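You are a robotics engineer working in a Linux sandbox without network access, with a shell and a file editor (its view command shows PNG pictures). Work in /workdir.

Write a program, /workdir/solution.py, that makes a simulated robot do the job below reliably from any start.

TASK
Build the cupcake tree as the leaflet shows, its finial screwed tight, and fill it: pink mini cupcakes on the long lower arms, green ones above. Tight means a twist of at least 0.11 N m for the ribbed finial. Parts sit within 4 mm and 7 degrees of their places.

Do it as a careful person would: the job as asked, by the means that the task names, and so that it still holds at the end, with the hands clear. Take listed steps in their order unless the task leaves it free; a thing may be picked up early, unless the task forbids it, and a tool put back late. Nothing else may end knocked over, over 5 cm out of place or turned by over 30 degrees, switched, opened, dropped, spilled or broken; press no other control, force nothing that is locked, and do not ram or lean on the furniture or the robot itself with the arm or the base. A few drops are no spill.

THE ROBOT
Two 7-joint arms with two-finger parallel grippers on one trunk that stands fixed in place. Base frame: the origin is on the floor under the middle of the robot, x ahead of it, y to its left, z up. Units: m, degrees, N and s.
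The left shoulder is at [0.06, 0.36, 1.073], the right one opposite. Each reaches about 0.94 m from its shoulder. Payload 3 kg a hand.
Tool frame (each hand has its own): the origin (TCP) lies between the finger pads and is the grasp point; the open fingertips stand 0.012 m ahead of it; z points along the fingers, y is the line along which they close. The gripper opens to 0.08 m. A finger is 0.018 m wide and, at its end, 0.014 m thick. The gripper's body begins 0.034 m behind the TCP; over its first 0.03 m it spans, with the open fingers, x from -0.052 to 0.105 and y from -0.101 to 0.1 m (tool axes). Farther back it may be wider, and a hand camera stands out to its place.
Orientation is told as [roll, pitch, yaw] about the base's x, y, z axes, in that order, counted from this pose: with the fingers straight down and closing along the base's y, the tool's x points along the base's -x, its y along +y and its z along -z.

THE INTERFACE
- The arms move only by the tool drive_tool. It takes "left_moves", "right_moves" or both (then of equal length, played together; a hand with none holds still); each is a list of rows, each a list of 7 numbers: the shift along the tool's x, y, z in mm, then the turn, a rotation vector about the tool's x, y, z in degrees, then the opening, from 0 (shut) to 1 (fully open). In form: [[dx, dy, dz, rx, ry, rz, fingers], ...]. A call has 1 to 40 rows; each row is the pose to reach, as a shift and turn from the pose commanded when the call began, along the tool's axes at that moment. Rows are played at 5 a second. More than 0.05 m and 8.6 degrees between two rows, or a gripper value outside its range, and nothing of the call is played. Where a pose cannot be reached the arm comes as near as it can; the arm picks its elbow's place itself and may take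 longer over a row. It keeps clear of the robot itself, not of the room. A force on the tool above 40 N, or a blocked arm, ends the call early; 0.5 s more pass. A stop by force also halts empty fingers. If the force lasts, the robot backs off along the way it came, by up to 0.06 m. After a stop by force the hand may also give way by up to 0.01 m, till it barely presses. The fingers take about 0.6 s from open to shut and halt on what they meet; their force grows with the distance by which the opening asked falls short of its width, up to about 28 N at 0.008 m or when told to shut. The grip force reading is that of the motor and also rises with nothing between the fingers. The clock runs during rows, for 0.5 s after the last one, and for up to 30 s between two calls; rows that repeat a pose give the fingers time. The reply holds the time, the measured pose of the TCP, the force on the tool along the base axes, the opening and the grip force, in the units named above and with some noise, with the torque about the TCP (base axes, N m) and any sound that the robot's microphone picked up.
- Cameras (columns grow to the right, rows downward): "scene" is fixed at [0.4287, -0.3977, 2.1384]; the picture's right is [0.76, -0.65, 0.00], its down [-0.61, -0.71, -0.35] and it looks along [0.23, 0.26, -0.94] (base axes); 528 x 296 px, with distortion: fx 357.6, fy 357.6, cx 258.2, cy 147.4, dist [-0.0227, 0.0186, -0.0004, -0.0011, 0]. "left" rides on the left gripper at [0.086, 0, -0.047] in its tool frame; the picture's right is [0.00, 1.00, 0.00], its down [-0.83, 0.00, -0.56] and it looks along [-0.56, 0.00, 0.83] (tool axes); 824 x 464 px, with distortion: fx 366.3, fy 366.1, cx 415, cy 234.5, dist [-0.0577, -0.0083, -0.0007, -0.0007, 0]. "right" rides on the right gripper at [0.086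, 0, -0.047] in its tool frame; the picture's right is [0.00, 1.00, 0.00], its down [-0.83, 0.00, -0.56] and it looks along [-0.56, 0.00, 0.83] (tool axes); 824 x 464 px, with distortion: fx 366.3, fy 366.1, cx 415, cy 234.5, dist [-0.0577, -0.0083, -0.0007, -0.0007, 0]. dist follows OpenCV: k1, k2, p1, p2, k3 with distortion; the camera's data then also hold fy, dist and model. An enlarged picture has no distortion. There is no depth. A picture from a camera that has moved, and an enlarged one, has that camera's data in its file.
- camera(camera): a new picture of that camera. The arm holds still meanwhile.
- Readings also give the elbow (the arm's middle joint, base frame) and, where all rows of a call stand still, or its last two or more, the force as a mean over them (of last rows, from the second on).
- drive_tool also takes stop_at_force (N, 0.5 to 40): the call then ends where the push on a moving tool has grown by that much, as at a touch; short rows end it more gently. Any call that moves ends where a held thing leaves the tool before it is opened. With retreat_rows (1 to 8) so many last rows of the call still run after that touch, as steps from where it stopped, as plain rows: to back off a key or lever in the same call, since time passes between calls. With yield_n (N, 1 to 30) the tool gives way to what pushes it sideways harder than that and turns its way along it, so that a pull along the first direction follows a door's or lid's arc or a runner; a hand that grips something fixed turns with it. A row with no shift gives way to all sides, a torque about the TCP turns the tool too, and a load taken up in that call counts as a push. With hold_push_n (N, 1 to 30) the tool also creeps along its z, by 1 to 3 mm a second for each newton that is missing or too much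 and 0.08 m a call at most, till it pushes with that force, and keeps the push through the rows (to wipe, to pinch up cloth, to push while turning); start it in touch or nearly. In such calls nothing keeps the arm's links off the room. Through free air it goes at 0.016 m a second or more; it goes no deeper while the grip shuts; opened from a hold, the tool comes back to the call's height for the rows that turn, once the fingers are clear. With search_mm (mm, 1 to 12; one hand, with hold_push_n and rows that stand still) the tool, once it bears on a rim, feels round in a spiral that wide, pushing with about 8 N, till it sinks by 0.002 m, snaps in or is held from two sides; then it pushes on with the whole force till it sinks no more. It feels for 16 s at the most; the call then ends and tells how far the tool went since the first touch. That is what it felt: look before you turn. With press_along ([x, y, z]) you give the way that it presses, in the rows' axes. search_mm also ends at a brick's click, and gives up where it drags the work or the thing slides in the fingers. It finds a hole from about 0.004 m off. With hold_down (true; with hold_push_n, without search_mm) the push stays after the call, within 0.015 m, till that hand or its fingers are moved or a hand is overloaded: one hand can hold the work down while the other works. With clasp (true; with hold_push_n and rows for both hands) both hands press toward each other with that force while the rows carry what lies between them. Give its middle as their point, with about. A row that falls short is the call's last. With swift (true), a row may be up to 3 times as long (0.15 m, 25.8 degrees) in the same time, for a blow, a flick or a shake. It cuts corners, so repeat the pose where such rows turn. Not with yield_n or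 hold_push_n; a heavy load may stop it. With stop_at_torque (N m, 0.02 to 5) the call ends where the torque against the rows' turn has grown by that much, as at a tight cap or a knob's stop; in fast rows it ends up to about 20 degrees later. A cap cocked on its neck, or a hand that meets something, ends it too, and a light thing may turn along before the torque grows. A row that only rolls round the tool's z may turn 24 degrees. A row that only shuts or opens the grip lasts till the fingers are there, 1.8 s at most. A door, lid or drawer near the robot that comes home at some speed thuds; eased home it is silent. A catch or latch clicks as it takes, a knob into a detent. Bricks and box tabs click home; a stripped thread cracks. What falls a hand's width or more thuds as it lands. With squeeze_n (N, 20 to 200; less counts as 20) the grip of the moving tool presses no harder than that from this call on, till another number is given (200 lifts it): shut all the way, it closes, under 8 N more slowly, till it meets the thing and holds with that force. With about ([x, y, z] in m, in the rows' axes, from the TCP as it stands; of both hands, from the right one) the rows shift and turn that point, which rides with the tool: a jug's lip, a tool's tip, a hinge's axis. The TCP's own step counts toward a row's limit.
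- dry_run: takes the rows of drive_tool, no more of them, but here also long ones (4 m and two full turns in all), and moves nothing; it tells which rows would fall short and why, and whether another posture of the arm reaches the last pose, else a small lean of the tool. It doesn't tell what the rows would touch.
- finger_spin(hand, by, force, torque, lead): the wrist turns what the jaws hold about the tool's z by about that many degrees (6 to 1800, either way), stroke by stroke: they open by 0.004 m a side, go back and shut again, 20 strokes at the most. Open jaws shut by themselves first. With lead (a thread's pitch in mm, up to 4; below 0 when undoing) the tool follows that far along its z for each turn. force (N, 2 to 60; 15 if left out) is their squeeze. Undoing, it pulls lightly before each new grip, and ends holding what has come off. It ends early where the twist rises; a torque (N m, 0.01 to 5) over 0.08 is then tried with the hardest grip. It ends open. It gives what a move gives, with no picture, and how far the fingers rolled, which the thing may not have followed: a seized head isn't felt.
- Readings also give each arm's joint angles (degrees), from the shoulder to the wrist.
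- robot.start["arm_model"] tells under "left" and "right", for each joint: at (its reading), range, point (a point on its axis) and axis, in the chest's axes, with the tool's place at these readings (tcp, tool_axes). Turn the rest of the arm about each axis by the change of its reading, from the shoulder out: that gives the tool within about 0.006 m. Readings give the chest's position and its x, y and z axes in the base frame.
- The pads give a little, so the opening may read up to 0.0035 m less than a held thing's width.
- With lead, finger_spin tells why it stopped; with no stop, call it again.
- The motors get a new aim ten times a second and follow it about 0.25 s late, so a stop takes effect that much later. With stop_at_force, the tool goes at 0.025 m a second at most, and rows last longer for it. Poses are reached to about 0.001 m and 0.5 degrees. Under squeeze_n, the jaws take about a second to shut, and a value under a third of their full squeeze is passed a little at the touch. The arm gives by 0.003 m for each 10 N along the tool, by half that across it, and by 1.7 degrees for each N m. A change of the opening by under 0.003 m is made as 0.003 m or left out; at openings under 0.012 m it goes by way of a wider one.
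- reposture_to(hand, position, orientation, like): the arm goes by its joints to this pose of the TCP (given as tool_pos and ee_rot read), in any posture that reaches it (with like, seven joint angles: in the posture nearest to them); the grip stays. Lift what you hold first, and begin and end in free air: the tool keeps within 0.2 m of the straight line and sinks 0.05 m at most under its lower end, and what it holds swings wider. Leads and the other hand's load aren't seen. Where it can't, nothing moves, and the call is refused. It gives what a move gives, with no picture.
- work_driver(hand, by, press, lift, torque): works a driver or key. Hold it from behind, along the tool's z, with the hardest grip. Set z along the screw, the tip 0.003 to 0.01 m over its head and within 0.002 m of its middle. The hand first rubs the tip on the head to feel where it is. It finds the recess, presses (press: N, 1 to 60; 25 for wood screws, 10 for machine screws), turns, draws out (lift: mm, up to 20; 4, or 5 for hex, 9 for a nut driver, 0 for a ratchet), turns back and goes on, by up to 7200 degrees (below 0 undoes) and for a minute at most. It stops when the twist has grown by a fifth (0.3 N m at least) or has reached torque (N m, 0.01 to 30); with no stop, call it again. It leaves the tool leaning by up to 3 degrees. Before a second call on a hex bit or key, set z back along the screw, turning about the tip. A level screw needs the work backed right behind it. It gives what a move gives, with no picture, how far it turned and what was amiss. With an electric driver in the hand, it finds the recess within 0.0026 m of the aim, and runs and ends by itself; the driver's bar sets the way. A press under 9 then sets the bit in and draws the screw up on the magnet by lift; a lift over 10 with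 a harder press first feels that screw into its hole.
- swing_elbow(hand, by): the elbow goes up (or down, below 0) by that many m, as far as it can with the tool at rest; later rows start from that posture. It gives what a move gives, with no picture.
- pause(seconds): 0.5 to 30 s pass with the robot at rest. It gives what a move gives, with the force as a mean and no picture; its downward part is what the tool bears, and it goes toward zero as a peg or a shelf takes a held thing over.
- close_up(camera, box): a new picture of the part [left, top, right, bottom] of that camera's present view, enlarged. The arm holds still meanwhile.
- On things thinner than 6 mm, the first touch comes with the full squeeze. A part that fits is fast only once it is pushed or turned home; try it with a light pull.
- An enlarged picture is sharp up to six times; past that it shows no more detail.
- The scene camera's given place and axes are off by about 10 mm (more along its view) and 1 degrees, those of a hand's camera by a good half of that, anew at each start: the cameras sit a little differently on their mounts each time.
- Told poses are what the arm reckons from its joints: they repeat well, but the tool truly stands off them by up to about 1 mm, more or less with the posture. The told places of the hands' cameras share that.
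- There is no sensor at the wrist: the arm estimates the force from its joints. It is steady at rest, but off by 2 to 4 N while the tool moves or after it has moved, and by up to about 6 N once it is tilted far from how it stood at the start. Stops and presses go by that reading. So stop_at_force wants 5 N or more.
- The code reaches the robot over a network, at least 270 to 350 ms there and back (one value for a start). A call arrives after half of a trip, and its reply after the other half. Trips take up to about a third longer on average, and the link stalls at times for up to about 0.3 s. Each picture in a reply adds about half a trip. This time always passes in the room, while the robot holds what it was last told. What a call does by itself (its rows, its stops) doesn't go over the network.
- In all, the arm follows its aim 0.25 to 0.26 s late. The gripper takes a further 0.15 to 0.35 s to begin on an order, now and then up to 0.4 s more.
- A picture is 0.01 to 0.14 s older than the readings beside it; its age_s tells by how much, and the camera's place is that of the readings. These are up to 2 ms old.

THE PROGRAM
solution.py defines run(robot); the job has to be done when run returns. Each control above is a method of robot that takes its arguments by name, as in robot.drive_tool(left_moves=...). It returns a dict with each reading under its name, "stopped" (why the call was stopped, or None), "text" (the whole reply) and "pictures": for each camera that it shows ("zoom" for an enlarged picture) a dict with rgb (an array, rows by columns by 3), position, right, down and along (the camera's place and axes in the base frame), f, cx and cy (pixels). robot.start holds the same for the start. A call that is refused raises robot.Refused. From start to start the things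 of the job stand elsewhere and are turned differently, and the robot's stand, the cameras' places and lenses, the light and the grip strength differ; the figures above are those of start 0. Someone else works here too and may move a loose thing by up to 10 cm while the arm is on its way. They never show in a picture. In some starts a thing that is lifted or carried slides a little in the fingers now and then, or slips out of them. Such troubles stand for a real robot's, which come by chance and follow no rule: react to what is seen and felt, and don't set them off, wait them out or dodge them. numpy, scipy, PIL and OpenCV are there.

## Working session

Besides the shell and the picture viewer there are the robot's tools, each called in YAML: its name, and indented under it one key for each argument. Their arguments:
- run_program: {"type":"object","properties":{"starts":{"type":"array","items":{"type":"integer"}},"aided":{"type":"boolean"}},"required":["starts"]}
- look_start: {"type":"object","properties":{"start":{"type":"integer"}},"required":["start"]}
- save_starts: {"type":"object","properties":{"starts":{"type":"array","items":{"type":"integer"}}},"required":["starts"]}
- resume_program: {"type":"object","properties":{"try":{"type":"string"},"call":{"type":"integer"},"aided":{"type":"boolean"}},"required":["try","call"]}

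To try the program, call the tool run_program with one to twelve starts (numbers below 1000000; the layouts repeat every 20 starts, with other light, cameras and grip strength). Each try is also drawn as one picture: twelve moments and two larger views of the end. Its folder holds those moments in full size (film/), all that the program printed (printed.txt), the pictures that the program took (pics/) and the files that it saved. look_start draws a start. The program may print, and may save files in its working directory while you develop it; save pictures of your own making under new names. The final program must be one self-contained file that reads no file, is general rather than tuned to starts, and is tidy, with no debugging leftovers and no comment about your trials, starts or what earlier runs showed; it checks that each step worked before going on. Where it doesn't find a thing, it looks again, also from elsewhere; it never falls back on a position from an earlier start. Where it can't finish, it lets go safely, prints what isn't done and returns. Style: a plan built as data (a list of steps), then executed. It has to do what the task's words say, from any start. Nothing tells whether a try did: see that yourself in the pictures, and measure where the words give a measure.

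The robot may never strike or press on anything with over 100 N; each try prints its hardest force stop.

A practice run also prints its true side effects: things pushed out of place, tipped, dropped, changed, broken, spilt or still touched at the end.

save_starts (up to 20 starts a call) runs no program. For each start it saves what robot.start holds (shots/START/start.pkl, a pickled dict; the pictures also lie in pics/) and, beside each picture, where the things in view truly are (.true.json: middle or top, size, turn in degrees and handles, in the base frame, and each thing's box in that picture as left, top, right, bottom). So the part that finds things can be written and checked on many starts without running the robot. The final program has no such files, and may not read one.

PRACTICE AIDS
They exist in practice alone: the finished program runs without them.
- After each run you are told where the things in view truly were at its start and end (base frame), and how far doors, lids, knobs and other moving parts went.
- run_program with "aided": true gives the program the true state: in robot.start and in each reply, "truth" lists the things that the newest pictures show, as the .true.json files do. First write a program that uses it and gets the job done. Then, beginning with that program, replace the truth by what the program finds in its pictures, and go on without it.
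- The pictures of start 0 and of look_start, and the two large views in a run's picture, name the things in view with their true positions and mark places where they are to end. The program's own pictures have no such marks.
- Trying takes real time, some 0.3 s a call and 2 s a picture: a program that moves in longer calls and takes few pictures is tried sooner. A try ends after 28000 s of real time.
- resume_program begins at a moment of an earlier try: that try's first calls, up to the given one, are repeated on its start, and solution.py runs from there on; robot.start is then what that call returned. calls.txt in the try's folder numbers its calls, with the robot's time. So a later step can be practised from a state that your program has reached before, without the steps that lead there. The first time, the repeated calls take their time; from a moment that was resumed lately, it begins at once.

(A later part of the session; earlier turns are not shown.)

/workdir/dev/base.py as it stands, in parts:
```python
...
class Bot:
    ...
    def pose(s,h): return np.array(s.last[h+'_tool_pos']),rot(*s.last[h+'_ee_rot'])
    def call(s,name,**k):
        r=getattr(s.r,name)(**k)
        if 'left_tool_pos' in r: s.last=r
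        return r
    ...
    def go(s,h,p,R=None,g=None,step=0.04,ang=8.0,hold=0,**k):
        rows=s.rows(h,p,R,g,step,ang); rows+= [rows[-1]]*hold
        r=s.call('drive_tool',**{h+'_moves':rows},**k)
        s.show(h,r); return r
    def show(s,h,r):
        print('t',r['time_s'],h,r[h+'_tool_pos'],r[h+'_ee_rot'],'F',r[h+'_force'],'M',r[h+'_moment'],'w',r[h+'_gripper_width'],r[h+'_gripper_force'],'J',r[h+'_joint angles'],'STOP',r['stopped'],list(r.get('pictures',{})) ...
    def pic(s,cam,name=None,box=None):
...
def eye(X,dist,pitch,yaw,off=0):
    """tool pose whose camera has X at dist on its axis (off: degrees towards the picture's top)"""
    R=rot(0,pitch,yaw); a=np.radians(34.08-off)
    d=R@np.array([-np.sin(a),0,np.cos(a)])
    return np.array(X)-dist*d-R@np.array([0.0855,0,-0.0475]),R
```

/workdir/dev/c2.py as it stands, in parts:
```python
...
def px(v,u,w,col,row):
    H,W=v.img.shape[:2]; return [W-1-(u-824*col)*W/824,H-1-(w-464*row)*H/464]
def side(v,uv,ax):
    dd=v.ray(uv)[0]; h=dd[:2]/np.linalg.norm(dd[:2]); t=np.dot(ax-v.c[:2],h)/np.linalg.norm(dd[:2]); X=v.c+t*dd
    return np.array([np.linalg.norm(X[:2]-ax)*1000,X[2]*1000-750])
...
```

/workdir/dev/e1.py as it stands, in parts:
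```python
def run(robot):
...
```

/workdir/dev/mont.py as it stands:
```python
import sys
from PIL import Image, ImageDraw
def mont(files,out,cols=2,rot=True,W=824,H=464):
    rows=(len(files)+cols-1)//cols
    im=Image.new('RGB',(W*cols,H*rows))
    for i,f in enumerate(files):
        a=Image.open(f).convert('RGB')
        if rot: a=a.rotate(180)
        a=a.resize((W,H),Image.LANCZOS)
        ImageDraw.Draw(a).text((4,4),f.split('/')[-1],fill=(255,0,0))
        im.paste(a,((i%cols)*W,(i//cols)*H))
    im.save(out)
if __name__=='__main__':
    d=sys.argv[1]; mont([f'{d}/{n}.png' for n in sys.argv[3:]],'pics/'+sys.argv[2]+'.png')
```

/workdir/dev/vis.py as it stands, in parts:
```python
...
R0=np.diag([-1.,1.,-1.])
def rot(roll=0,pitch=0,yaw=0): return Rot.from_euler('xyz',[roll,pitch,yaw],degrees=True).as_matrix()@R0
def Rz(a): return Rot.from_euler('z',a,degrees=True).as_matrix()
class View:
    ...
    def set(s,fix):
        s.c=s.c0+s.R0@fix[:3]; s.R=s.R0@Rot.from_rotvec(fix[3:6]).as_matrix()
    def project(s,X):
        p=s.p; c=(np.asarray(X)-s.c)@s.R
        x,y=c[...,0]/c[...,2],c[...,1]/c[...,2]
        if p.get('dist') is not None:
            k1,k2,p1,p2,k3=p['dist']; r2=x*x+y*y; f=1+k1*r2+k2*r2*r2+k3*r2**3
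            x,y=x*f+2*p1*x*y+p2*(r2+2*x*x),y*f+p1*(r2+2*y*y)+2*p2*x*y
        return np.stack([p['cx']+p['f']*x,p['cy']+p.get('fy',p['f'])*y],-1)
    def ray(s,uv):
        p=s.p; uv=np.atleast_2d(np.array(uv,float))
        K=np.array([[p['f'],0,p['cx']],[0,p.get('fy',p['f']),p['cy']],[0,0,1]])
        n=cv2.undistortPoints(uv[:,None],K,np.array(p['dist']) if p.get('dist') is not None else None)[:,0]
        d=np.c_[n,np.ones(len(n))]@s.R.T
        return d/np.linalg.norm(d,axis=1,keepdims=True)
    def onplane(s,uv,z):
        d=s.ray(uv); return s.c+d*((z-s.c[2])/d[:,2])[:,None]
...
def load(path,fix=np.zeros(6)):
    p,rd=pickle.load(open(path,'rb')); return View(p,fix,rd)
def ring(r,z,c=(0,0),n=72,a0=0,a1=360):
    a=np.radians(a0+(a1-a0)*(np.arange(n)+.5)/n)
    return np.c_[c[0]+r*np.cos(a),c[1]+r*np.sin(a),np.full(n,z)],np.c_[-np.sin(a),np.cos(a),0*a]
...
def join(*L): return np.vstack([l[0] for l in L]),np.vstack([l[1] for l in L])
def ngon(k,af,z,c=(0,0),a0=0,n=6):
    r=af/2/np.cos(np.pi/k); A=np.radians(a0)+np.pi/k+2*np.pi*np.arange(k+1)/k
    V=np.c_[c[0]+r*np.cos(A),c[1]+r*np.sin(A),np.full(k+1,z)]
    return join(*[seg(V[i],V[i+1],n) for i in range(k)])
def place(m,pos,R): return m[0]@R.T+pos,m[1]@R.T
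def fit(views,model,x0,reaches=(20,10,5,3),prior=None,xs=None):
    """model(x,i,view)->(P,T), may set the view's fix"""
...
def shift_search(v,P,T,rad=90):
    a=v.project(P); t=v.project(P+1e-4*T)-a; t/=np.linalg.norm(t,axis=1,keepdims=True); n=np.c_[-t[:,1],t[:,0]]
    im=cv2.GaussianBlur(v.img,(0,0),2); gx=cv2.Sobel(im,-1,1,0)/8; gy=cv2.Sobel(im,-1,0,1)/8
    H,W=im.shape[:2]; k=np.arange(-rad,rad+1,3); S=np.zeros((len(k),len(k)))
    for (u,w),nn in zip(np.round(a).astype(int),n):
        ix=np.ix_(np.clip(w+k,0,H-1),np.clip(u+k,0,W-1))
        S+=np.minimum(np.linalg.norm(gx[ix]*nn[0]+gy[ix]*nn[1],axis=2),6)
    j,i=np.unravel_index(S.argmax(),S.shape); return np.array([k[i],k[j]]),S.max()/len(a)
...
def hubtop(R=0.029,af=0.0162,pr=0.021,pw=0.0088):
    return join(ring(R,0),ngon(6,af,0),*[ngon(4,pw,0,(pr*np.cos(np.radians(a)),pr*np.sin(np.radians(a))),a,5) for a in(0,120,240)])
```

```bash
cd /workdir/dev; cat > c3.py <<'E'
exec(open('c2.py').read().split("off=np")[0])
def tri(L):
    A=0;b=0
    for v,uv in L:
        dd=v.ray(uv)[0]; M=np.eye(3)-np.outer(dd,dd); A=A+M; b=b+M@v.c
    return np.linalg.solve(A,b)
V=[load(d+f'rn{i}.pkl',fix) for i in range(3)]; vz=load(d+'rfingz.pkl',fix)
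c=tri([(V[2],px(V[2],345,629,0,1)),(vz,px(vz,1187,1139,1,2))]); print(c*1000)
for i in range(3):
    sh,sc=shift_search(V[i],*ring(.0095,c[2],c[:2]),30); print(sh,sc,V[i].onplane(V[i].project(c)+sh,c[2])*1000)
x,r=fit(V,lambda x,i,v:ring(x[3],x[2],x[:2]),[*c,0.0095],(20,10,5,3)); print('fin top',x*1000,np.median(abs(r)),len(r))
ax=x[:2]; v=V[2]
for n,q in dict(a=(208,682),b=(479,682),c=(214,790),d=(476,790),e=(270,845),f=(421,845),g=(237,870),h=(456,870),i=(240,905)).items(): print(n,side(v,px(v,*q,0,1),ax))
for run in('006_start1','006_start0'):
    d=f'../runs/{run}/'
    V=[load(d+f'lf{i}.pkl') for i in range(5)]; X=np.array([0.795,-0.05,0.79]); obs=[]
    boss=join(ring(.019,0),ngon(6,.0166,0))
    for v in V:
        sh,sc=shift_search(v,*place(boss,X,Rz(0)),150); c=v.onplane(v.project(X)+sh,0.79)[0]
        x,r=fit([v],lambda x,i,v:place(boss,x[:3],Rot.from_rotvec(x[3:6]).as_matrix()),[*c,0,0,0],(20,12,6,3))
        print(sc,(x[:3]-X)*1000,np.degrees(x[3:]),np.median(abs(r)),len(r)); obs.append((v.R0.T@(x[:3]-v.c0),v.R0.T@Rot.from_rotvec(x[3:6]).as_matrix()))
    def res(y):
        out=[]
        for v,(pc,Rc) in zip(V,obs):
            v.set(y[:6]); out+=[(v.c+v.R@pc-X)*1000,Rot.from_matrix(v.R@Rc).as_rotvec()*100]
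        return np.concatenate(out)
    s=least_squares(res,np.zeros(6),x_scale='jac'); print(s.x[:3]*1000,np.degrees(s.x[3:])); print(s.fun.reshape(-1,6)); fl=s.x; np.save(d+'fixL.npy',fl)
    V=[load(d+f'la{i}.pkl',fl) for i in range(4)]
    for y0,x0 in((0.214,0.745),(0.16,0.705)):
        x,r=fit(V,lambda x,i,v:join(ring(x[3],x[2],x[:2],a0=0,a1=360),ring(x[4],x[2],x[:2])),[x0,y0,0.801,0.0235,0.0215],(6,4,3)); print('cup',x*1000,np.median(abs(r)),len(r))
    if run.endswith('1'):
        v=V[2]
        for z in(0.780,0.789): print(z,v.onplane([px(v,587,1637,0,3),px(v,584,1633,0,3),px(v,587,1652,0,3),px(v,587,1669,0,3),px(v,400,1632,0,3),px(v,400,1648,0,3),px(v,400,1664,0,3)],z)*1000)
        v=V[3]; print(v.onplane([px(v,1205,1499,1,3),px(v,1226,1499,1,3),px(v,1195,1640,1,3),px(v,1220,1640,1,3)],0.789)*1000)
E
python3 c3.py
```

```text
[ 798.59 -312.71  787.19]
[24  6] 4.348443022074587 [[ 799.35 -310.17  787.19]]
[ 3 18] 5.092000964167152 [[ 799.42 -310.57  787.19]]
[0 6] 4.986601894153566 [[ 799.   -311.45  787.19]]
fin top [ 799.64 -310.29  786.79   10.04] 0.21998504558200954 156
a [15.24 30.69]
b [14.74 30.02]
c [15.41 16.44]
d [14.79 15.61]
e [9.34 7.82]
f [8.5  7.26]
g [13.37  4.73]
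h [12.71  3.91]
i [13.27 -0.51]
3.054362621258782 [-4.6   9.68  7.27] [ 0.19  0.85 -0.85] 0.11756459629924385 108
3.1537441395874484 [-4.91  9.54  7.  ] [ 0.23  0.85 -0.75] 0.10503193530214558 105
3.154107392946448 [-5.9  10.68  4.09] [ 0.41  0.67 -0.97] 0.09501372704093616 102
3.0502439557365046 [ 2.66 10.06  7.  ] [ 0.72  0.5  -0.74] 0.15339935298414126 104
2.981486599431747 [-11.85   4.07   5.39] [-0.28  0.88 -0.99] 0.1084950601547584 107
[-8.56  0.25 11.  ] [-0.85  0.69 -0.55]
[[ 0.09 -0.05  0.11 -0.02 -0.03 -0.01]
 [-0.19 -0.2  -0.18  0.04 -0.03  0.17]
 [ 0.15 -0.08  0.13 -0.09 -0.09 -0.15]
 [ 0.56 -0.57 -0.06  0.04 -0.09  0.17]
 [-0.96 -0.21 -0.1  -0.04  0.11 -0.19]]
cup [745.01 213.82 800.13  23.59  21.57] 0.3073453472052686 412
cup [704.79 159.54 800.04  23.61  21.58] 0.32398246175763457 422
0.78 [[649.05 205.36 780.  ]
 [649.77 203.89 780.  ]
 [649.82 210.8  780.  ]
 [650.65 216.76 780.  ]
 [706.44 204.1  780.  ]
 [706.3  209.96 780.  ]
 [706.18 215.63 780.  ]]
0.789 [[651.85 211.52 789.  ]
 [652.52 210.13 789.  ]
 [652.57 216.67 789.  ]
 [653.36 222.31 789.  ]
 [706.14 210.33 789.  ]
 [706.01 215.87 789.  ]
 [705.89 221.24 789.  ]]
[[653.65 208.74 789.  ]
 [653.55 215.82 789.  ]
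 [710.32 208.39 789.  ]
 [710.2  215.58 789.  ]]
5.006768590018356 [ 0.17 10.05 -8.23] [0.46 0.75 0.46] 0.15286955141487102 94
5.1777218125472375 [ 0.02 10.2  -8.24] [0.5  0.82 0.56] 0.13611953282217937 93
4.555780037947524 [ 3.35  8.34 -9.86] [0.26 0.77 0.43] 0.09149304810549007 96
4.8857639880033235 [ 6.43  7.89 -8.09] [0.76 0.3  0.5 ] 0.180526736723709 93
5.21828131123389 [-4.45  7.8  -9.5 ] [   75.4   -601.94 -1692.68] 0.1672375697493827 87
[-7.    5.53 -4.44] [-0.82 -0.48  0.57]
[[ 0.01 -0.05  0.24 -0.02  0.15 -0.49]
 [-0.11  0.13  0.22  0.04  0.26 -0.31]
 [ 0.34  0.05 -0.49  0.01 -0.04 -0.52]
 [ 0.08  0.23  0.46 -0.02  0.07 -0.43]
 [ 0.34 -0.34 -0.33  0.18 -0.28  1.81]]
cup [745.41 213.68 800.1   23.66  21.55] 0.14669966289859127 542
cup [704.9  159.52 800.34  23.67  21.54] 0.23565308048216155 503
```

```bash
cd /workdir; cat > dev/e1.py <<'E'
import os,time
def run(robot):
    print(os.getcwd(), os.path.exists('/workdir/dev/vis.py'))
    np.set_printoptions(precision=2,suppress=True,linewidth=160)
    b=Bot(robot); b.show=lambda h,r:None
    h='right'; b.go('left',[0.5,0.35,1.1],rot(0,0,0))
    b.go(h,[0.7,-0.15,1.02],rot(0,0,140))
    T=np.array([0.79,-0.10,0.92]); R=rot(0,0,140)
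    def rep(tag):
        p,Rc=b.pose(h); print(tag,b.last['time_s'],(p-T)*1000,Rot.from_matrix(Rc@R.T).as_rotvec(degrees=True),b.last[h+'_force'],b.last[h+'_moment'])
    b.go(h,T,R); rep('go')
    for i in range(3): b.call('pause',seconds=0.5); rep('pause')
    print(b.last[h+'_joint angles'])
    for i in range(3):
        b.go(h,T,R,hold=1); rep('corr')
    b.call('pause',seconds=1); rep('pause')
    for d in ([0.2,0,0],[0.4,0,0],[0,0.2,0],[-0.4,-0.4,0],[0,0,0.3],[0,0,5],[0,0,5],[0,0,10],[0,0,-20]):
        b.call('drive_tool',right_moves=[[*d,0,0,0,1]]); rep(str(d))
    b.call('drive_tool',right_moves=[[0,0,25,0,0,0,1]],stop_at_force=5); rep('slow down'); print(b.last['stopped'])
    b.call('pause',seconds=1); rep('pause')
    r=robot.close_up(camera=h,box=[300,200,500,313]); print(list(r))
    r=robot.camera(camera=h); print(list(r))
    for g in (0.6,0.59,0.58,0.56,0.55,0.5,0.51,0.45):
        r=b.call('drive_tool',right_moves=[[0,0,0,0,0,0,g]]); print(g*80,r['time_s'],r['right_gripper_width'],r['right_gripper_force'])
E
cat dev/base.py dev/e1.py > solution.py
```

```text
(no output)
```

run_program:
  starts: [1]
  aided: true

```text
start 1: the program ran to its end; ended at 45 s after 31 calls; force stops 0; side effects: none; picture: runs/007_start1/film.png
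truly, at the start (base frame, m): cupcake tree foot middle [0.795, -0.05, 0.77], turned -60.0 degrees; six-sided post middle [0.855, -0.21, 0.858], turned -90.0 degrees; arm hub middle [0.655, -0.19, 0.79], turned -90.0 degrees; long cup arm middle [0.71, 0.322, 0.778], turned 0.0 degrees; pink mini cupcake middle [0.655, -0.272, 0.774], turned -90.0 degrees; long cup arm middle [0.71, 0.214, 0.778], turned 0.0 degrees; pink mini cupcake middle [0.655, -0.347, 0.774], turned -90.0 degrees; long cup arm middle [0.71, 0.106, 0.778], turned 0.0 degrees; pink mini cupcake middle [0.655, -0.422, 0.774], turned -90.0 degrees; arm hub middle [0.743, -0.19, 0.79], turned -90.0 degrees; short cup arm middle [0.69, 0.268, 0.778], turned 0.0 degrees; green mini cupcake middle [0.73, -0.272, 0.774], turned -90.0 degrees; short cup arm middle [0.69, 0.16, 0.778], turned 0.0 degrees; green mini cupcake middle [0.73, -0.347, 0.774], turned -90.0 degrees; short cup arm middle [0.69, 0.052, 0.778], turned 0.0 degrees; green mini cupcake middle [0.73, -0.422, 0.774], turned -90.0 degrees
truly, at the end (base frame, m): cupcake tree foot middle [0.795, -0.05, 0.77], turned -60.0 degrees; six-sided post middle [0.855, -0.21, 0.858], turned -90.0 degrees; arm hub middle [0.655, -0.19, 0.79], turned -90.0 degrees; long cup arm middle [0.71, 0.322, 0.778], turned 0.0 degrees; pink mini cupcake middle [0.655, -0.272, 0.774], turned -90.0 degrees; long cup arm middle [0.71, 0.214, 0.778], turned 0.0 degrees; pink mini cupcake middle [0.655, -0.347, 0.774], turned -90.0 degrees; long cup arm middle [0.71, 0.106, 0.778], turned 0.0 degrees; pink mini cupcake middle [0.655, -0.422, 0.774], turned -90.0 degrees; arm hub middle [0.743, -0.19, 0.79], turned -90.0 degrees; short cup arm middle [0.69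, 0.268, 0.778], turned 0.0 degrees; green mini cupcake middle [0.73, -0.272, 0.774], turned -90.0 degrees; short cup arm middle [0.69, 0.16, 0.778], turned 0.0 degrees; green mini cupcake middle [0.73, -0.347, 0.774], turned -90.0 degrees; short cup arm middle [0.69, 0.052, 0.778], turned 0.0 degrees; green mini cupcake middle [0.73, -0.422, 0.774], turned -90.0 degrees
/workdir/runs/007_start1 True
go 8.8 [-0.5 -1.2 -0.2] [-0.08  0.06 -0.1 ] [0.8, -0.9, -2.4] [0.03, 0.19, -0.12]
pause 10.2 [-0.2 -1.3  0.1] [-0.06 -0.08 -0.1 ] [-0.8, -2.5, -1.1] [0.21, -0.01, -0.1]
pause 11.6 [-0.2 -1.3  0. ] [-0.06 -0.08 -0.1 ] [-0.8, -2.5, -1.2] [0.22, -0.03, -0.1]
pause 13.0 [-0.2 -1.3  0. ] [-0.06 -0.08 -0.1 ] [-0.5, -2.7, -1.2] [0.23, 0.01, -0.1]
[12.7, 52.9, 11.6, 60.6, -10.1, 67.3, -116.2]
corr 14.2 [ 0.1 -0.3  0.1] [-0.06 -0.08 -0.1 ] [-1.1, -1.9, -0.2] [0.14, 0.01, -0.11]
corr 15.5 [0.1 0.9 0. ] [-0.06 -0.08 -0.1 ] [-0.5, -1.6, -0.8] [0.18, 0.01, -0.08]
corr 16.8 [ 0.  -0.3  0.1] [-0.06 -0.08 -0.1 ] [-1.1, -0.6, 0.0] [0.05, 0.02, -0.14]
pause 18.7 [ 0.  -0.3  0.1] [-0.06 -0.08 -0.1 ] [-0.9, -0.4, 0.1] [0.04, 0.03, -0.13]
[0.2, 0, 0] 19.8 [ 0.  -0.3  0. ] [-0.06 -0.08 -0.1 ] [-0.9, -0.2, -0.4] [0.02, 0.04, -0.13]
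[0.4, 0, 0] 20.9 [ 1.  -0.3 -0.3] [-0.06 -0.08 -0.1 ] [-1.2, -0.3, -0.7] [0.01, 0.09, -0.11]
[0, 0.2, 0] 22.0 [ 0.8 -1.2 -0.1] [-0.06 -0.08 -0.1 ] [-2.4, -0.5, 0.2] [0.11, -0.17, -0.17]
[-0.4, -0.4, 0] 23.1 [ 0.9 -0.3  0.1] [-0.06 -0.08 -0.1 ] [-1.4, -1.8, 0.2] [0.23, -0.05, -0.17]
[0, 0, 0.3] 24.2 [ 0.9 -0.3  0. ] [-0.06 -0.08 -0.1 ] [-1.5, -1.6, 0.3] [0.21, -0.07, -0.19]
[0, 0, 5] 25.3 [ 0.8 -0.2 -5. ] [-0.06 -0.08 -0.1 ] [-1.6, -1.6, 0.1] [0.22, -0.06, -0.13]
[0, 0, 5] 26.4 [  0.6  -0.5 -10.5] [-0.06 -0.08 -0.1 ] [-2.8, -1.1, -2.2] [0.15, -0.14, -0.08]
[0, 0, 10] 27.6 [  0.4  -0.3 -20. ] [-0.06 -0.08 -0.1 ] [-0.6, -0.2, -0.3] [-0.01, -0.02, -0.03]
[0, 0, -20] 28.8 [ 0.6  0.  -0.6] [0.13 0.15 0.3 ] [0.2, -1.1, -0.8] [0.2, 0.26, -0.03]
slow down 30.6 [  0.5  -0.5 -25.3] [0.05 0.22 0.4 ] [-0.3, -1.1, -1.8] [0.12, 0.03, 0.05]
None
pause 32.5 [  0.6  -0.5 -25.2] [0.05 0.22 0.4 ] [-0.3, -1.5, -1.5] [0.15, 0.03, 0.05]
['stopped', 'text', '4.03 times; it has an f, cx and cy of its own', 'truth', 'pictures']
['stopped', 'text', 'taken', 'truth', 'pictures']
48.0 35.3 0.048 0.0
47.199999999999996 36.5 0.048 0.1
46.4 37.5 0.048 0.1
44.800000000000004 39.1 0.045 0.1
44.0 40.3 0.045 0.1
40.0 41.8 0.04 0.1
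40.8 42.9 0.04 0.1
36.0 44.4 0.036 0.0
```

```bash
cd /workdir; cat runs/007*/printed.txt | head -40
```

```text
/workdir/runs/007_start1 True
go 8.8 [-0.5 -1.2 -0.2] [-0.08  0.06 -0.1 ] [0.8, -0.9, -2.4] [0.03, 0.19, -0.12]
pause 10.2 [-0.2 -1.3  0.1] [-0.06 -0.08 -0.1 ] [-0.8, -2.5, -1.1] [0.21, -0.01, -0.1]
pause 11.6 [-0.2 -1.3  0. ] [-0.06 -0.08 -0.1 ] [-0.8, -2.5, -1.2] [0.22, -0.03, -0.1]
pause 13.0 [-0.2 -1.3  0. ] [-0.06 -0.08 -0.1 ] [-0.5, -2.7, -1.2] [0.23, 0.01, -0.1]
[12.7, 52.9, 11.6, 60.6, -10.1, 67.3, -116.2]
corr 14.2 [ 0.1 -0.3  0.1] [-0.06 -0.08 -0.1 ] [-1.1, -1.9, -0.2] [0.14, 0.01, -0.11]
corr 15.5 [0.1 0.9 0. ] [-0.06 -0.08 -0.1 ] [-0.5, -1.6, -0.8] [0.18, 0.01, -0.08]
corr 16.8 [ 0.  -0.3  0.1] [-0.06 -0.08 -0.1 ] [-1.1, -0.6, 0.0] [0.05, 0.02, -0.14]
pause 18.7 [ 0.  -0.3  0.1] [-0.06 -0.08 -0.1 ] [-0.9, -0.4, 0.1] [0.04, 0.03, -0.13]
[0.2, 0, 0] 19.8 [ 0.  -0.3  0. ] [-0.06 -0.08 -0.1 ] [-0.9, -0.2, -0.4] [0.02, 0.04, -0.13]
[0.4, 0, 0] 20.9 [ 1.  -0.3 -0.3] [-0.06 -0.08 -0.1 ] [-1.2, -0.3, -0.7] [0.01, 0.09, -0.11]
[0, 0.2, 0] 22.0 [ 0.8 -1.2 -0.1] [-0.06 -0.08 -0.1 ] [-2.4, -0.5, 0.2] [0.11, -0.17, -0.17]
[-0.4, -0.4, 0] 23.1 [ 0.9 -0.3  0.1] [-0.06 -0.08 -0.1 ] [-1.4, -1.8, 0.2] [0.23, -0.05, -0.17]
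[0, 0, 0.3] 24.2 [ 0.9 -0.3  0. ] [-0.06 -0.08 -0.1 ] [-1.5, -1.6, 0.3] [0.21, -0.07, -0.19]
[0, 0, 5] 25.3 [ 0.8 -0.2 -5. ] [-0.06 -0.08 -0.1 ] [-1.6, -1.6, 0.1] [0.22, -0.06, -0.13]
[0, 0, 5] 26.4 [  0.6  -0.5 -10.5] [-0.06 -0.08 -0.1 ] [-2.8, -1.1, -2.2] [0.15, -0.14, -0.08]
[0, 0, 10] 27.6 [  0.4  -0.3 -20. ] [-0.06 -0.08 -0.1 ] [-0.6, -0.2, -0.3] [-0.01, -0.02, -0.03]
[0, 0, -20] 28.8 [ 0.6  0.  -0.6] [0.13 0.15 0.3 ] [0.2, -1.1, -0.8] [0.2, 0.26, -0.03]
slow down 30.6 [  0.5  -0.5 -25.3] [0.05 0.22 0.4 ] [-0.3, -1.1, -1.8] [0.12, 0.03, 0.05]
None
pause 32.5 [  0.6  -0.5 -25.2] [0.05 0.22 0.4 ] [-0.3, -1.5, -1.5] [0.15, 0.03, 0.05]
['stopped', 'text', '4.03 times; it has an f, cx and cy of its own', 'truth', 'pictures']
['stopped', 'text', 'taken', 'truth', 'pictures']
48.0 35.3 0.048 0.0
47.199999999999996 36.5 0.048 0.1
46.4 37.5 0.048 0.1
44.800000000000004 39.1 0.045 0.1
44.0 40.3 0.045 0.1
40.0 41.8 0.04 0.1
40.8 42.9 0.04 0.1
36.0 44.4 0.036 0.0
```

```bash
cd /workdir; cat > dev/bot.py <<'E'
import sys; sys.path.insert(0,'/workdir/dev')
from vis import *
np.set_printoptions(precision=2,suppress=True,linewidth=160)
MP=np.array([0.0857,0,-0.0476]); a=np.radians(34.21)
MR=np.array([[0,1,0],[-np.cos(a),0,-np.sin(a)],[-np.sin(a),0,np.cos(a)]]).T
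class Bot:
    def __init__(s,robot,run='006_start1'):
        s.r=robot; s.last=robot.start; s.n=0
        s.open={h:min(1,robot.start[h+'_gripper_width']/0.08) for h in('left','right')}
        s.aim={h:s.pose(h) for h in s.open}
        s.fix={'left':np.load(f'/workdir/runs/{run}/fixL.npy'),'right':np.load(f'/workdir/runs/{run}/fixR.npy')}
    def pose(s,h): return np.array(s.last[h+'_tool_pos']),rot(*s.last[h+'_ee_rot'])
    def call(s,name,**k):
        r=getattr(s.r,name)(**k); s.n+=1
        if 'left_tool_pos' in r: s.last=r
        return r
    def go(s,h,p=None,R=None,g=None,step=0.04,ang=8.0,hold=0,tag=None,**k):
        p0,Rc=s.aim[h]
        R=Rc if R is None else R; p=p0 if p is None else np.array(p,float)
        d=Rc.T@(p-p0); w=Rot.from_matrix(Rc.T@R).as_rotvec(degrees=True)
        n=max(1,int(np.ceil(max(np.linalg.norm(d)/step,np.linalg.norm(w)/ang))))
        if g is not None: s.open[h]=g
        rows=[[*map(float,d*1000*i/n),*map(float,w*i/n),float(s.open[h])] for i in range(1,n+1)]; rows+=[rows[-1]]*hold
        r=s.call('drive_tool',**{h+'_moves':rows},**k)
        s.aim[h]=s.pose(h) if r['stopped'] or 'hold_push_n' in k or 'yield_n' in k else (p,R)
        if tag or r['stopped']: s.show(h,tag,p,R)
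        return r
    def up(s,h,dz,**k): return s.go(h,s.aim[h][0]+[0,0,dz],**k)
    def show(s,h,tag,p=None,R=None):
        r=s.last; q,Q=s.pose(h)
        extra=[l for l in r['text'].split('\n') if not l.startswith(('left','right','chest','time_s','truth'))]
        print(s.n,tag,r[h+'_tool_pos'],'' if p is None else ((q-p)*1000,Rot.from_matrix(Q@R.T).as_rotvec(degrees=True)),'F',r[h+'_force'],'M',r[h+'_moment'],'w',r[h+'_gripper_width'],r[h+'_gripper_force'],'J',np.round(r[h+'_joint angles']),' | '.join(extra)[:260])
    def settle(s,h,p,R,tol=0.0004,n=4):
        for i in range(n):
            e=np.array(p)-s.pose(h)[0]
            if np.linalg.norm(e[:2])<tol: break
            s.go(h,s.aim[h][0]+e*0.7,hold=1)
        print('settle',i,(s.pose(h)[0]-p)*1000)
    def pic(s,cam,name=None,box=None):
        r=s.call('camera',camera=cam) if box is None else s.call('close_up',camera=cam,box=[int(b) for b in box])
        p=r['pictures'][cam if box is None else 'zoom']
        if name:
            cv2.imwrite(name+'.png',p['rgb'][...,::-1]); pickle.dump((p,{k:v for k,v in s.last.items() if k!='pictures'}),open(name+'.pkl','wb'))
        return View(p,s.fix.get(cam,np.zeros(6)))
    def zoom(s,cam,X,half,name=None):
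        pos,R=s.pose(cam); A=R@MR
        p=dict(rgb=np.zeros((4,4,3)),f=366.3,cx=415,cy=234.5,dist=[-0.0577,-0.0083,0,0,0],position=pos+R@MP,right=A[:,0],down=A[:,1],along=A[:,2])
        v=View(p,s.fix[cam]); u,w_=v.project(X)
        w=min(411,max(70,366*half/np.dot(np.array(X)-v.c,v.R[:,2]))); h=w*464/824
        u=np.clip(u,w,824-w); w_=np.clip(w_,h,464-h)
        return s.pic(cam,name,[u-w,w_-h,u+w,w_+h])
    def truth(s,*names):
        for t in s.last.get('truth',[]) if isinstance(s.last.get('truth'),list) else []:
            if any(n in t['name'] for n in names): print('   ',t['name'],t['centre'],t['yaw'],t['tilt'])
def eye(X,dist,pitch,yaw,off=0):
    R=rot(0,pitch,yaw); a=np.radians(34.21-off)
    return np.array(X)-dist*R@np.array([-np.sin(a),0,np.cos(a)])-R@MP,R
def toolof(v):
    R=v.R0@MR.T; return v.c0-R@MP,R
boss=join(ring(.019,0),ngon(6,.0166,0))
def meas(v,m,X,yaw):
    sh,sc=shift_search(v,*place(m,X,Rz(yaw)),45); c=v.onplane(v.project(X)+sh,X[2])[0]
    x,r=fit([v],lambda x,i,v:place(m,x[:3],Rot.from_rotvec([*x[4:6],0]).as_matrix()@Rz(x[3])),[*c,yaw,0,0],(16,8,4,3))
    print('meas',x[:3]*1000,x[3],np.degrees(x[4:]),np.median(abs(r)),len(r)); return x[:3],x[3]
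E
cat > solution.py <<'E'
import sys; sys.path.insert(0,'/workdir/dev')
from bot import *
def run(robot):
    b=Bot(robot); h='right'
    b.go('left',[0.5,0.35,1.1],rot(0,0,0))
    R=rot(0,-10,0)
    b.go(h,[0.77,-0.1,1.0],rot(0,0,0)) 
    R=rot(0,-12,20)
    b.go(h,[0.795,-0.05,0.88],rot(0,-12,20),g=0.7)
    b.go(h,[0.795,-0.05,0.86],rot(0,0,-70))
    b.go(h,[0.795,-0.05,0.779],step=0.02,tag='at foot')
    b.go(h,g=0,hold=3,tag='grip',yield_n=5)
    b.up(h,0.012,step=0.005,tag='lift')
    b.go(h,[0.752,-0.072,0.791],rot(0,0,-50),tag='carry',step=0.02,ang=5)
    b.up(h,-0.02,step=0.005,stop_at_force=10,tag='down')
    b.go(h,g=0.7,hold=2); b.up(h,0.08)
    X=np.array([0.752,-0.072,0.79])
    b.go(h,*eye(X,0.2,-15,-10)); X,yaw=meas(b.zoom(h,X,0.04,'boss'),boss,X,20)
    b.go(h,[0.78,-0.15,1.02],rot(0,-15,0),g=0.5)
    b.go(h,[0.855,-0.21,0.99]); b.go(h,[0.855,-0.21,0.928],step=0.02,tag='at post')
    b.go(h,g=0,hold=3,tag='grip'); b.up(h,0.035,step=0.008,tag='lift'); b.up(h,0.035,tag='lift')
    b.pic(h,'postheld'); b.zoom(h,b.pose(h)[0]-[0,0,0.15],0.05,'postheldz')
    b.go(h,[X[0],X[1],0.928+0.036+0.02],rot(0,-15,yaw-30),tag='over')
    b.zoom(h,X+[0,0,0.025],0.07,'postover')
    b.go(h,[X[0],X[1],0.928+0.036+0.003],hold=1,tag='over')
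    b.zoom(h,X+[0,0,0.015],0.06,'postover2')
    b.up(h,-0.035,step=0.005,stop_at_force=8,tag='in')
    b.zoom(h,X+[0,0,0.015],0.06,'postin')
    if b.pose(h)[0][2]>0.945:
        b.go(h,hold=5,hold_push_n=10,search_mm=4,press_along=[float(x) for x in b.aim[h][1].T@[0,0,-1]],tag='search')
    b.go(h,g=0.5,hold=2,tag='open'); b.up(h,0.06)
    b.pic(h,'postdone')
E
```

```text
(no output)
```

run_program:
  starts: [1]
  aided: true

```text
start 1: the program ran to its end; ended at 52 s after 30 calls; force stops 1, the hardest at 40 N; side effects: none; picture: runs/008_start1/film.png
truly, at the start (base frame, m): cupcake tree foot middle [0.795, -0.05, 0.77], turned -60.0 degrees; six-sided post middle [0.855, -0.21, 0.858], turned -90.0 degrees; arm hub middle [0.655, -0.19, 0.79], turned -90.0 degrees; long cup arm middle [0.71, 0.322, 0.778], turned 0.0 degrees; pink mini cupcake middle [0.655, -0.272, 0.774], turned -90.0 degrees; long cup arm middle [0.71, 0.214, 0.778], turned 0.0 degrees; pink mini cupcake middle [0.655, -0.347, 0.774], turned -90.0 degrees; long cup arm middle [0.71, 0.106, 0.778], turned 0.0 degrees; pink mini cupcake middle [0.655, -0.422, 0.774], turned -90.0 degrees; arm hub middle [0.743, -0.19, 0.79], turned -90.0 degrees; short cup arm middle [0.69, 0.268, 0.778], turned 0.0 degrees; green mini cupcake middle [0.73, -0.272, 0.774], turned -90.0 degrees; short cup arm middle [0.69, 0.16, 0.778], turned 0.0 degrees; green mini cupcake middle [0.73, -0.347, 0.774], turned -90.0 degrees; short cup arm middle [0.69, 0.052, 0.778], turned 0.0 degrees; green mini cupcake middle [0.73, -0.422, 0.774], turned -90.0 degrees
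truly, at the end (base frame, m): cupcake tree foot middle [0.753, -0.072, 0.77], turned -39.0 degrees; six-sided post middle [0.753, -0.072, 0.866], turned -100.0 degrees; arm hub middle [0.655, -0.19, 0.79], turned -90.0 degrees; long cup arm middle [0.71, 0.322, 0.778], turned 0.0 degrees; pink mini cupcake middle [0.655, -0.272, 0.774], turned -90.0 degrees; long cup arm middle [0.71, 0.214, 0.778], turned 0.0 degrees; pink mini cupcake middle [0.655, -0.347, 0.774], turned -90.0 degrees; long cup arm middle [0.71, 0.106, 0.778], turned 0.0 degrees; pink mini cupcake middle [0.655, -0.422, 0.774], turned -90.0 degrees; arm hub middle [0.743, -0.19, 0.79], turned -90.0 degrees; short cup arm middle [0.69, 0.268, 0.778], turned 0.0 degrees; green mini cupcake middle [0.73, -0.272, 0.774], turned -90.0 degrees; short cup arm middle [0.69, 0.16, 0.778], turned 0.0 degrees; green mini cupcake middle [0.73, -0.347, 0.774], turned -90.0 degrees; short cup arm middle [0.69, 0.052, 0.778], turned 0.0 degrees; green mini cupcake middle [0.73, -0.422, 0.774], turned -90.0 degrees
0.01, 0.14, 0.2 ])) F [-0.4, -1.6, -16.4] M [0.32, 0.18, -0.11] w 0.0373 37.3 J [24. 57. -2. 72.  2. 51. 72.] stops so far: 1, the hardest at 40 N
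9 down [0.7523, -0.0723, 0.7782] (array([ 0.3, -0.3,  7.2]), array([0. , 0. , 0.1])) F [-1.8, -0.8, -14.5] M [-0.02, 0.03, 0.04] w 0.0373 36.8 J [24. 59. -2. 71.  2. 50. 72.] stops so far: 1, the hardest at 40 N | stopped in row 5 (right hand): the force on the tool changed by as much as was asked; the commanded pose now lies on the row's line, as far along as the tool got
meas [752.28 -72.69 790.76] 20.159932387707165 [-0.04 -0.02] 0.10556331127401421 99
16 at post [0.8551, -0.2089, 0.929] (array([0.1, 1.1, 1. ]), array([ 0. , -0.2,  0.1])) F [-2.1, -0.5, -0.4] M [0.01, -0.06, -0.04] w 0.0403 0.0 J [10. 50.  2. 69. -6. 47. 14.] stops so far: 1, the hardest at 40 N
17 grip [0.855, -0.209, 0.9291] (array([0. , 1. , 1.1]), array([-0.1 , -0.2 ,  0.07])) F [-1.3, -1.0, 0.4] M [-0.01, 0.04, -0.02] w 0.0159 36.6 J [10. 50.  2. 69. -6. 47. 14.] stops so far: 1, the hardest at 40 N
18 lift [0.8551, -0.2091, 0.9638] (array([0.1, 0.9, 0.8]), array([ 0. , -0.1,  0.1])) F [-1.0, -1.6, -2.2] M [0.12, 0.0, -0.05] w 0.0159 37.2 J [10. 47.  2. 68. -6. 50. 14.] stops so far: 1, the hardest at 40 N
19 lift [0.8553, -0.2092, 0.9984] (array([0.3, 0.8, 0.4]), array([ 0. , -0.1,  0.1])) F [1.1, -0.4, -0.2] M [-0.08, 0.22, -0.04] w 0.0159 37.4 J [10. 46.  2. 65. -6. 54. 14.] stops so far: 1, the hardest at 40 N
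22 over [0.7529, -0.0732, 0.9832] (array([ 0.62, -0.51, -0.8 ]), array([-0.08,  0.11,  0.21])) F [0.4, -1.1, -2.0] M [0.0, 0.13, 0.01] w 0.0159 36.5 J [ 24.  34.  -1.  86. -11.  48.  40.] stops so far: 1, the hardest at 40 N
24 over [0.7525, -0.0722, 0.9671] (array([0.22, 0.49, 0.1 ]), array([-0.1 ,  0.02,  0.31])) F [-1.3, -0.9, 0.0] M [0.01, 0.05, 0.0] w 0.0159 36.7 J [ 24.  35.  -1.  87. -11.  46.  40.] stops so far: 1, the hardest at 40 N
26 in [0.753, -0.0722, 0.9375] (array([0.72, 0.49, 5.5 ]), array([-0.1 ,  0.02,  0.21])) F [0.0, -1.4, 0.9] M [0.08, -0.06, 0.05] w 0.0159 37.4 J [ 25.  38.  -1.  87. -11.  43.  41.] stops so far: 1, the hardest at 40 N | stopped in row 8 (right hand): the force on the tool changed by as much as was asked; the commanded pose now lies on the row's line, as far along as the tool got
28 open [0.753, -0.0722, 0.9374] (array([ 0. ,  0. , -0.1]), array([0., 0., 0.])) F [-0.4, -1.3, 0.6] M [0.08, 0.01, 0.05] w 0.0398 0.1 J [ 25.  38.  -1.  87. -11.  43.  41.] stops so far: 1, the hardest at 40 N
```

```bash
cd /workdir; head -4 runs/008_start1/printed.txt; python3 dev/mont.py runs/008_start1 m1 postheld postheldz postover postover2
```

```text
5 at foot [0.795, -0.0499, 0.7786] (array([ 0. ,  0.1, -0.4]), array([-0.06, -0.13,  0.1 ])) F [-1.0, -1.4, -1.0] M [0.2, -0.03, -0.1] w 0.056 0.1 J [25. 76. -4. 40.  5. 65. 92.] 
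6 grip [0.7944, -0.0503, 0.7784] (array([-0.6, -0.3, -0.6]), array([ 0. ,  0. , -0.1])) F [0.3, -2.0, -0.8] M [0.57, -0.77, -0.18] w 0.0374 37.0 J [25. 75. -4. 40.  5. 65. 92.] stops so far: 1, the hardest at 40 N | stopped in row 4 (right hand): the force on the tool passed its limit at 40 N (the readings are from after the stop); the commanded pose is now the measured one
7 lift [0.7944, -0.0504, 0.7913] (array([ 0. , -0.1,  0.9]), array([-0.06, -0.13,  0.2 ])) F [0.2, -1.4, -12.4] M [0.2, 0.18, -0.33] w 0.0374 36.8 J [25. 73. -4. 43.  5. 65. 91.] stops so far: 1, the hardest at 40 N
8 carry [0.7519, -0.072, 0.7896] (array([-0.1,  0. , -1.4]), array([0.01, 0.14, 0.2 ])) F [-0.4, -1.6, -16.4] M [0.32, 0.18, -0.11] w 0.0373 37.3 J [24. 57. -2. 72.  2. 51. 72.] stops so far: 1, the hardest at 40 N
```

View /workdir/pics/m1.png

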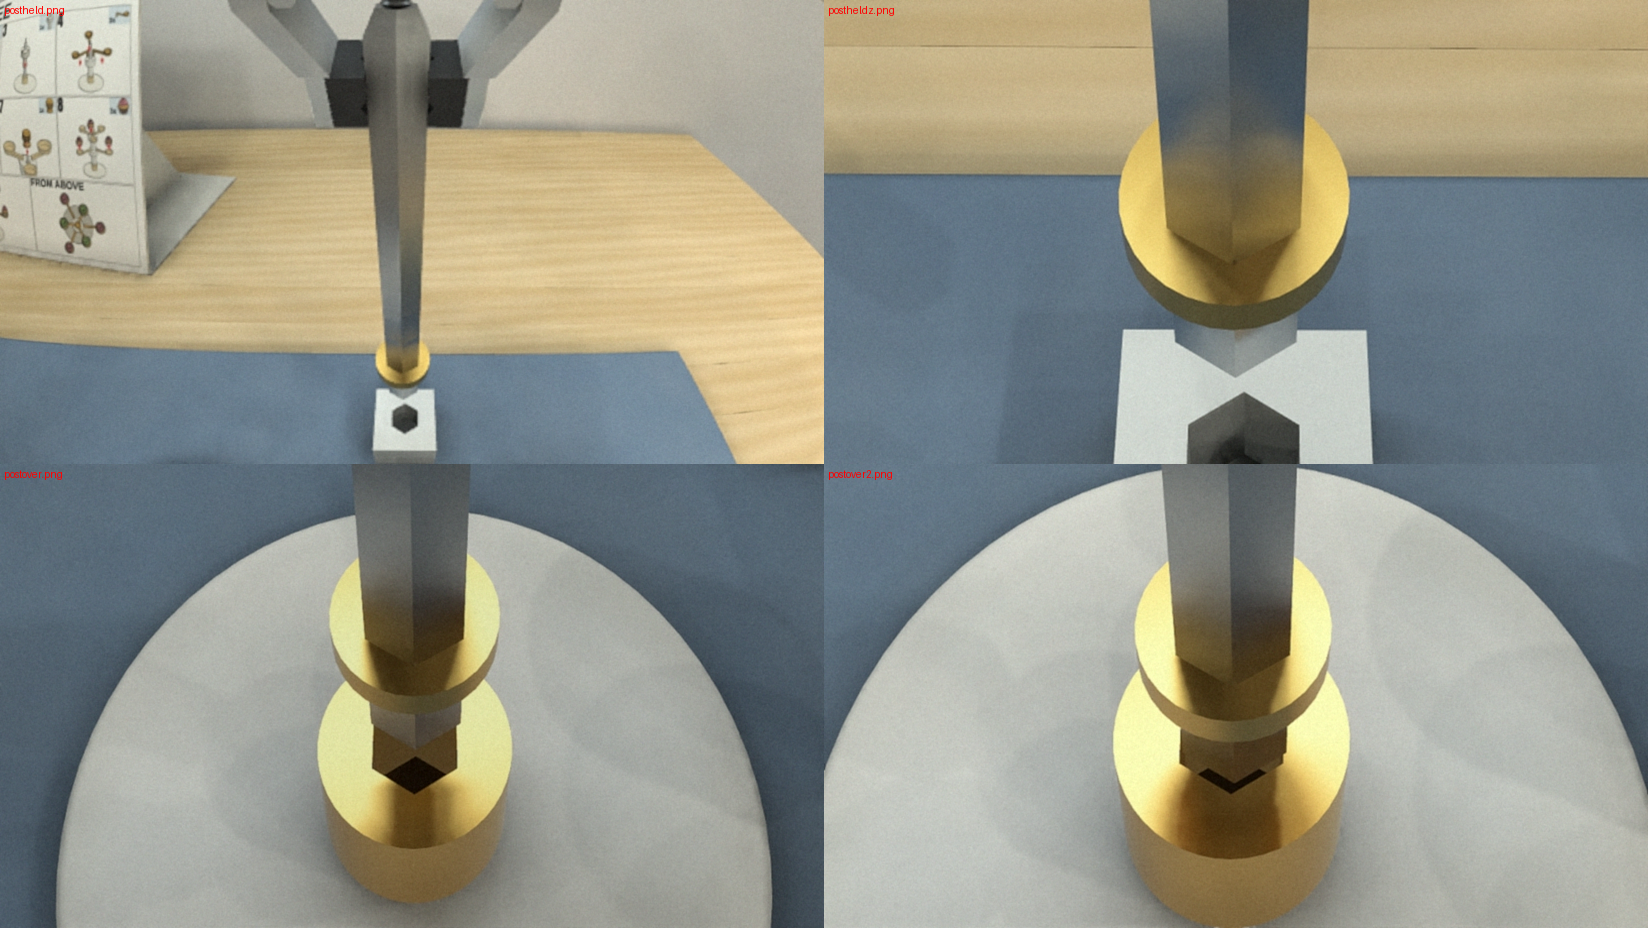

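```bash
cd /workdir; cat > solution.py <<'E'
import sys; sys.path.insert(0,'/workdir/dev')
from bot import *
def run(robot):
    b=Bot(robot); b.n=29; h='right'
    A=np.array([0.7523,-0.0727,0.79])
    b.up(h,0.05)
    b.go(h,[0.655,-0.19,1.0],rot(0,0,-70),g=1)
    b.go(h,[0.655,-0.19,0.87]); b.go(h,[0.655,-0.19,0.828],step=0.02,tag='at hub')
    b.go(h,g=0,hold=3,tag='grip'); b.up(h,0.05,step=0.02,tag='lift'); b.pic(h,'hubheld')
    b.go(h,[0.655,-0.19,1.075]); b.go(h,[A[0],A[1],1.075],rot(0,0,-20),tag='over'); b.pic(h,'hubover')
    b.go(h,[A[0],A[1],1.05],hold=1,tag='over')
    b.go(h,[A[0],A[1],0.945],step=0.02,stop_at_force=8,tag='down'); b.pic(h,'hubdown')
    b.go(h,g=1,hold=3,tag='open'); b.up(h,0.08,tag='up')
    X=np.array([A[0],A[1],0.876])
    b.go(h,*eye(X,0.25,0,-20)); meas(b.zoom(h,X,0.06,'hubon'),hubtop(.029,.0166,.021,.0084),X,80)
    b.go(h,[0.55,-0.3,1.05],rot(0,0,0))
    h='left'
    b.go(h,[0.65,0.3,0.95],rot(0,0,-90),g=0.4); b.go(h,[0.70,0.322,0.85],rot(0,0,-180))
    b.go(h,[0.70,0.322,0.790],step=0.02,tag='at arm'); b.pic(h,'armpre')
    b.go(h,g=0,hold=3,tag='grip'); b.up(h,0.04,step=0.008,tag='lift'); b.pic(h,'armheld')
    b.go(h,[0.68,0.25,0.97]); b.go(h,[0.66,0.1,1.0],rot(0,0,-80)); b.pic(h,'armheld2')
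    b.go('right',*eye([0.66,0.07,0.98],0.25,-50,60)); b.zoom('right',[0.652,0.056,0.98],0.05,'peg'); b.zoom('right',[0.66,0.1,0.99],0.1,'pegw')
E
```

```text
(no output)
```

resume_program:
  try: "008_start1"
  call: 29
  aided: true

```text
start 1: the program ran to its end; ended at 107 s after 31 calls; force stops 1, the hardest at 40 N; side effects: long arm is still touched; picture: runs/009_start1/film.png
truly, at the start (base frame, m): cupcake tree foot middle [0.795, -0.05, 0.77], turned -60.0 degrees; six-sided post middle [0.855, -0.21, 0.858], turned -90.0 degrees; arm hub middle [0.655, -0.19, 0.79], turned -90.0 degrees; long cup arm middle [0.71, 0.322, 0.778], turned 0.0 degrees; pink mini cupcake middle [0.655, -0.272, 0.774], turned -90.0 degrees; long cup arm middle [0.71, 0.214, 0.778], turned 0.0 degrees; pink mini cupcake middle [0.655, -0.347, 0.774], turned -90.0 degrees; long cup arm middle [0.71, 0.106, 0.778], turned 0.0 degrees; pink mini cupcake middle [0.655, -0.422, 0.774], turned -90.0 degrees; arm hub middle [0.743, -0.19, 0.79], turned -90.0 degrees; short cup arm middle [0.69, 0.268, 0.778], turned 0.0 degrees; green mini cupcake middle [0.73, -0.272, 0.774], turned -90.0 degrees; short cup arm middle [0.69, 0.16, 0.778], turned 0.0 degrees; green mini cupcake middle [0.73, -0.347, 0.774], turned -90.0 degrees; short cup arm middle [0.69, 0.052, 0.778], turned 0.0 degrees; green mini cupcake middle [0.73, -0.422, 0.774], turned -90.0 degrees
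truly, at the end (base frame, m): cupcake tree foot middle [0.753, -0.072, 0.77], turned -39.0 degrees; six-sided post middle [0.753, -0.073, 0.866], turned -99.0 degrees; arm hub middle [0.753, -0.073, 0.836], turned -39.0 degrees; long cup arm middle [0.658, 0.11, 0.989], turned 100.0 degrees; pink mini cupcake middle [0.655, -0.272, 0.774], turned -90.0 degrees; long cup arm middle [0.71, 0.214, 0.778], turned 0.0 degrees; pink mini cupcake middle [0.655, -0.347, 0.774], turned -90.0 degrees; long cup arm middle [0.71, 0.106, 0.778], turned 0.0 degrees; pink mini cupcake middle [0.655, -0.422, 0.774], turned -90.0 degrees; arm hub middle [0.743, -0.19, 0.79], turned -90.0 degrees; short cup arm middle [0.69, 0.267, 0.778], turned -2.0 degrees; green mini cupcake middle [0.73, -0.272, 0.774], turned -90.0 degrees; short cup arm middle [0.69, 0.16, 0.778], turned 0.0 degrees; green mini cupcake middle [0.73, -0.347, 0.774], turned -90.0 degrees; short cup arm middle [0.69, 0.052, 0.778], turned 0.0 degrees; green mini cupcake middle [0.73, -0.422, 0.774], turned -90.0 degrees
t hub [0.6547, -0.1896, 0.8289] (array([-0.3,  0.4,  0.9]), array([-0.15, -0.16, -0.2 ])) F [-0.9, -0.5, -1.0] M [0.01, 0.01, -0.15] w 0.0798 0.1 J [ 22.  32.  -6. 112.   6.  36.  83.] stops so far: 1, the hardest at 40 N
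34 grip [0.6546, -0.19, 0.8279] (array([-0.4,  0. , -0.1]), array([-0.15, -0.16, -0.2 ])) F [-0.4, -0.1, -1.9] M [0.0, 0.07, -0.17] w 0.0564 36.6 J [ 22.  32.  -6. 112.   6.  36.  83.] stops so far: 1, the hardest at 40 N
35 lift [0.6541, -0.1891, 0.8782] (array([-0.9,  0.9,  0.2]), array([-0.19, -0.07, -0.2 ])) F [-1.2, -0.2, -1.9] M [0.05, -0.07, -0.14] w 0.0563 37.2 J [ 23.  27.  -7. 112.   5.  41.  83.] stops so far: 1, the hardest at 40 N
38 over [0.7522, -0.0728, 1.0756] (array([-0.1, -0.1,  0.6]), array([-0.09,  0.03, -0.2 ])) F [-1.9, -1.1, -0.9] M [-0.02, -0.13, -0.07] w 0.0563 37.3 J [22. 41.  0. 57. -0. 82. 43.] stops so far: 1, the hardest at 40 N
40 over [0.7526, -0.0725, 1.0504] (array([0.3, 0.2, 0.4]), array([-0.09,  0.03, -0.3 ])) F [-1.3, 0.4, -1.9] M [0.1, 0.02, -0.05] w 0.0563 36.9 J [22. 41.  0. 61. -0. 78. 43.] stops so far: 1, the hardest at 40 N
41 down [0.7524, -0.0725, 0.9454] (array([0.1, 0.2, 0.4]), array([ 0.09, -0.03, -0.3 ])) F [-1.0, -0.5, -1.0] M [0.15, 0.06, 0.01] w 0.0563 36.8 J [22. 44.  0. 71. -0. 64. 43.] stops so far: 1, the hardest at 40 N
43 open [0.7523, -0.0735, 0.946] (array([ 0. , -0.8,  1. ]), array([ 0.09, -0.03, -0.3 ])) F [1.0, -2.6, 0.0] M [0.19, 0.14, -0.04] w 0.08 0.1 J [22. 44.  0. 71. -0. 65. 43.] stops so far: 1, the hardest at 40 N
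44 up [0.7522, -0.073, 1.0266] (array([-0.1, -0.3,  1.6]), array([ 0.09, -0.03, -0.3 ])) F [-0.2, -1.3, -0.8] M [0.12, 0.08, -0.11] w 0.08 0.1 J [22. 41.  0. 65. -0. 74. 43.] stops so far: 1, the hardest at 40 N
meas [752.44 -73.17 875.81] 80.295485725147 [0.05 0.14] 0.20405447235505952 124
50 at arm [0.7004, 0.3222, 0.7938] (array([0.4, 0.2, 3.8]), array([-0.2, -0.2, -0.2])) F [0.2, -0.8, 7.2] M [-0.12, -0.02, 0.03] w 0.0317 0.0 J [  -4.   40.    8.  105.   -8.   35. -172.] stops so far: 1, the hardest at 40 N
52 grip [0.6997, 0.3222, 0.7902] (array([-0.3,  0.2,  0.2]), array([ 0.2,  0.1, -0.1])) F [1.5, -1.7, 1.6] M [-0.01, 0.08, 0.16] w 0.0072 37.4 J [  -4.   40.    7.  105.   -8.   36. -171.] stops so far: 1, the hardest at 40 N
53 lift [0.6994, 0.323, 0.8303] (array([-0.6,  1. ,  0.3]), array([ 0.2,  0.1, -0.1])) F [-1.7, -3.0, -1.9] M [0.14, -0.33, -0.03] w 0.0072 37.1 J [  -4.   35.    8.  106.   -8.   39. -172.] stops so far: 1, the hardest at 40 N
```

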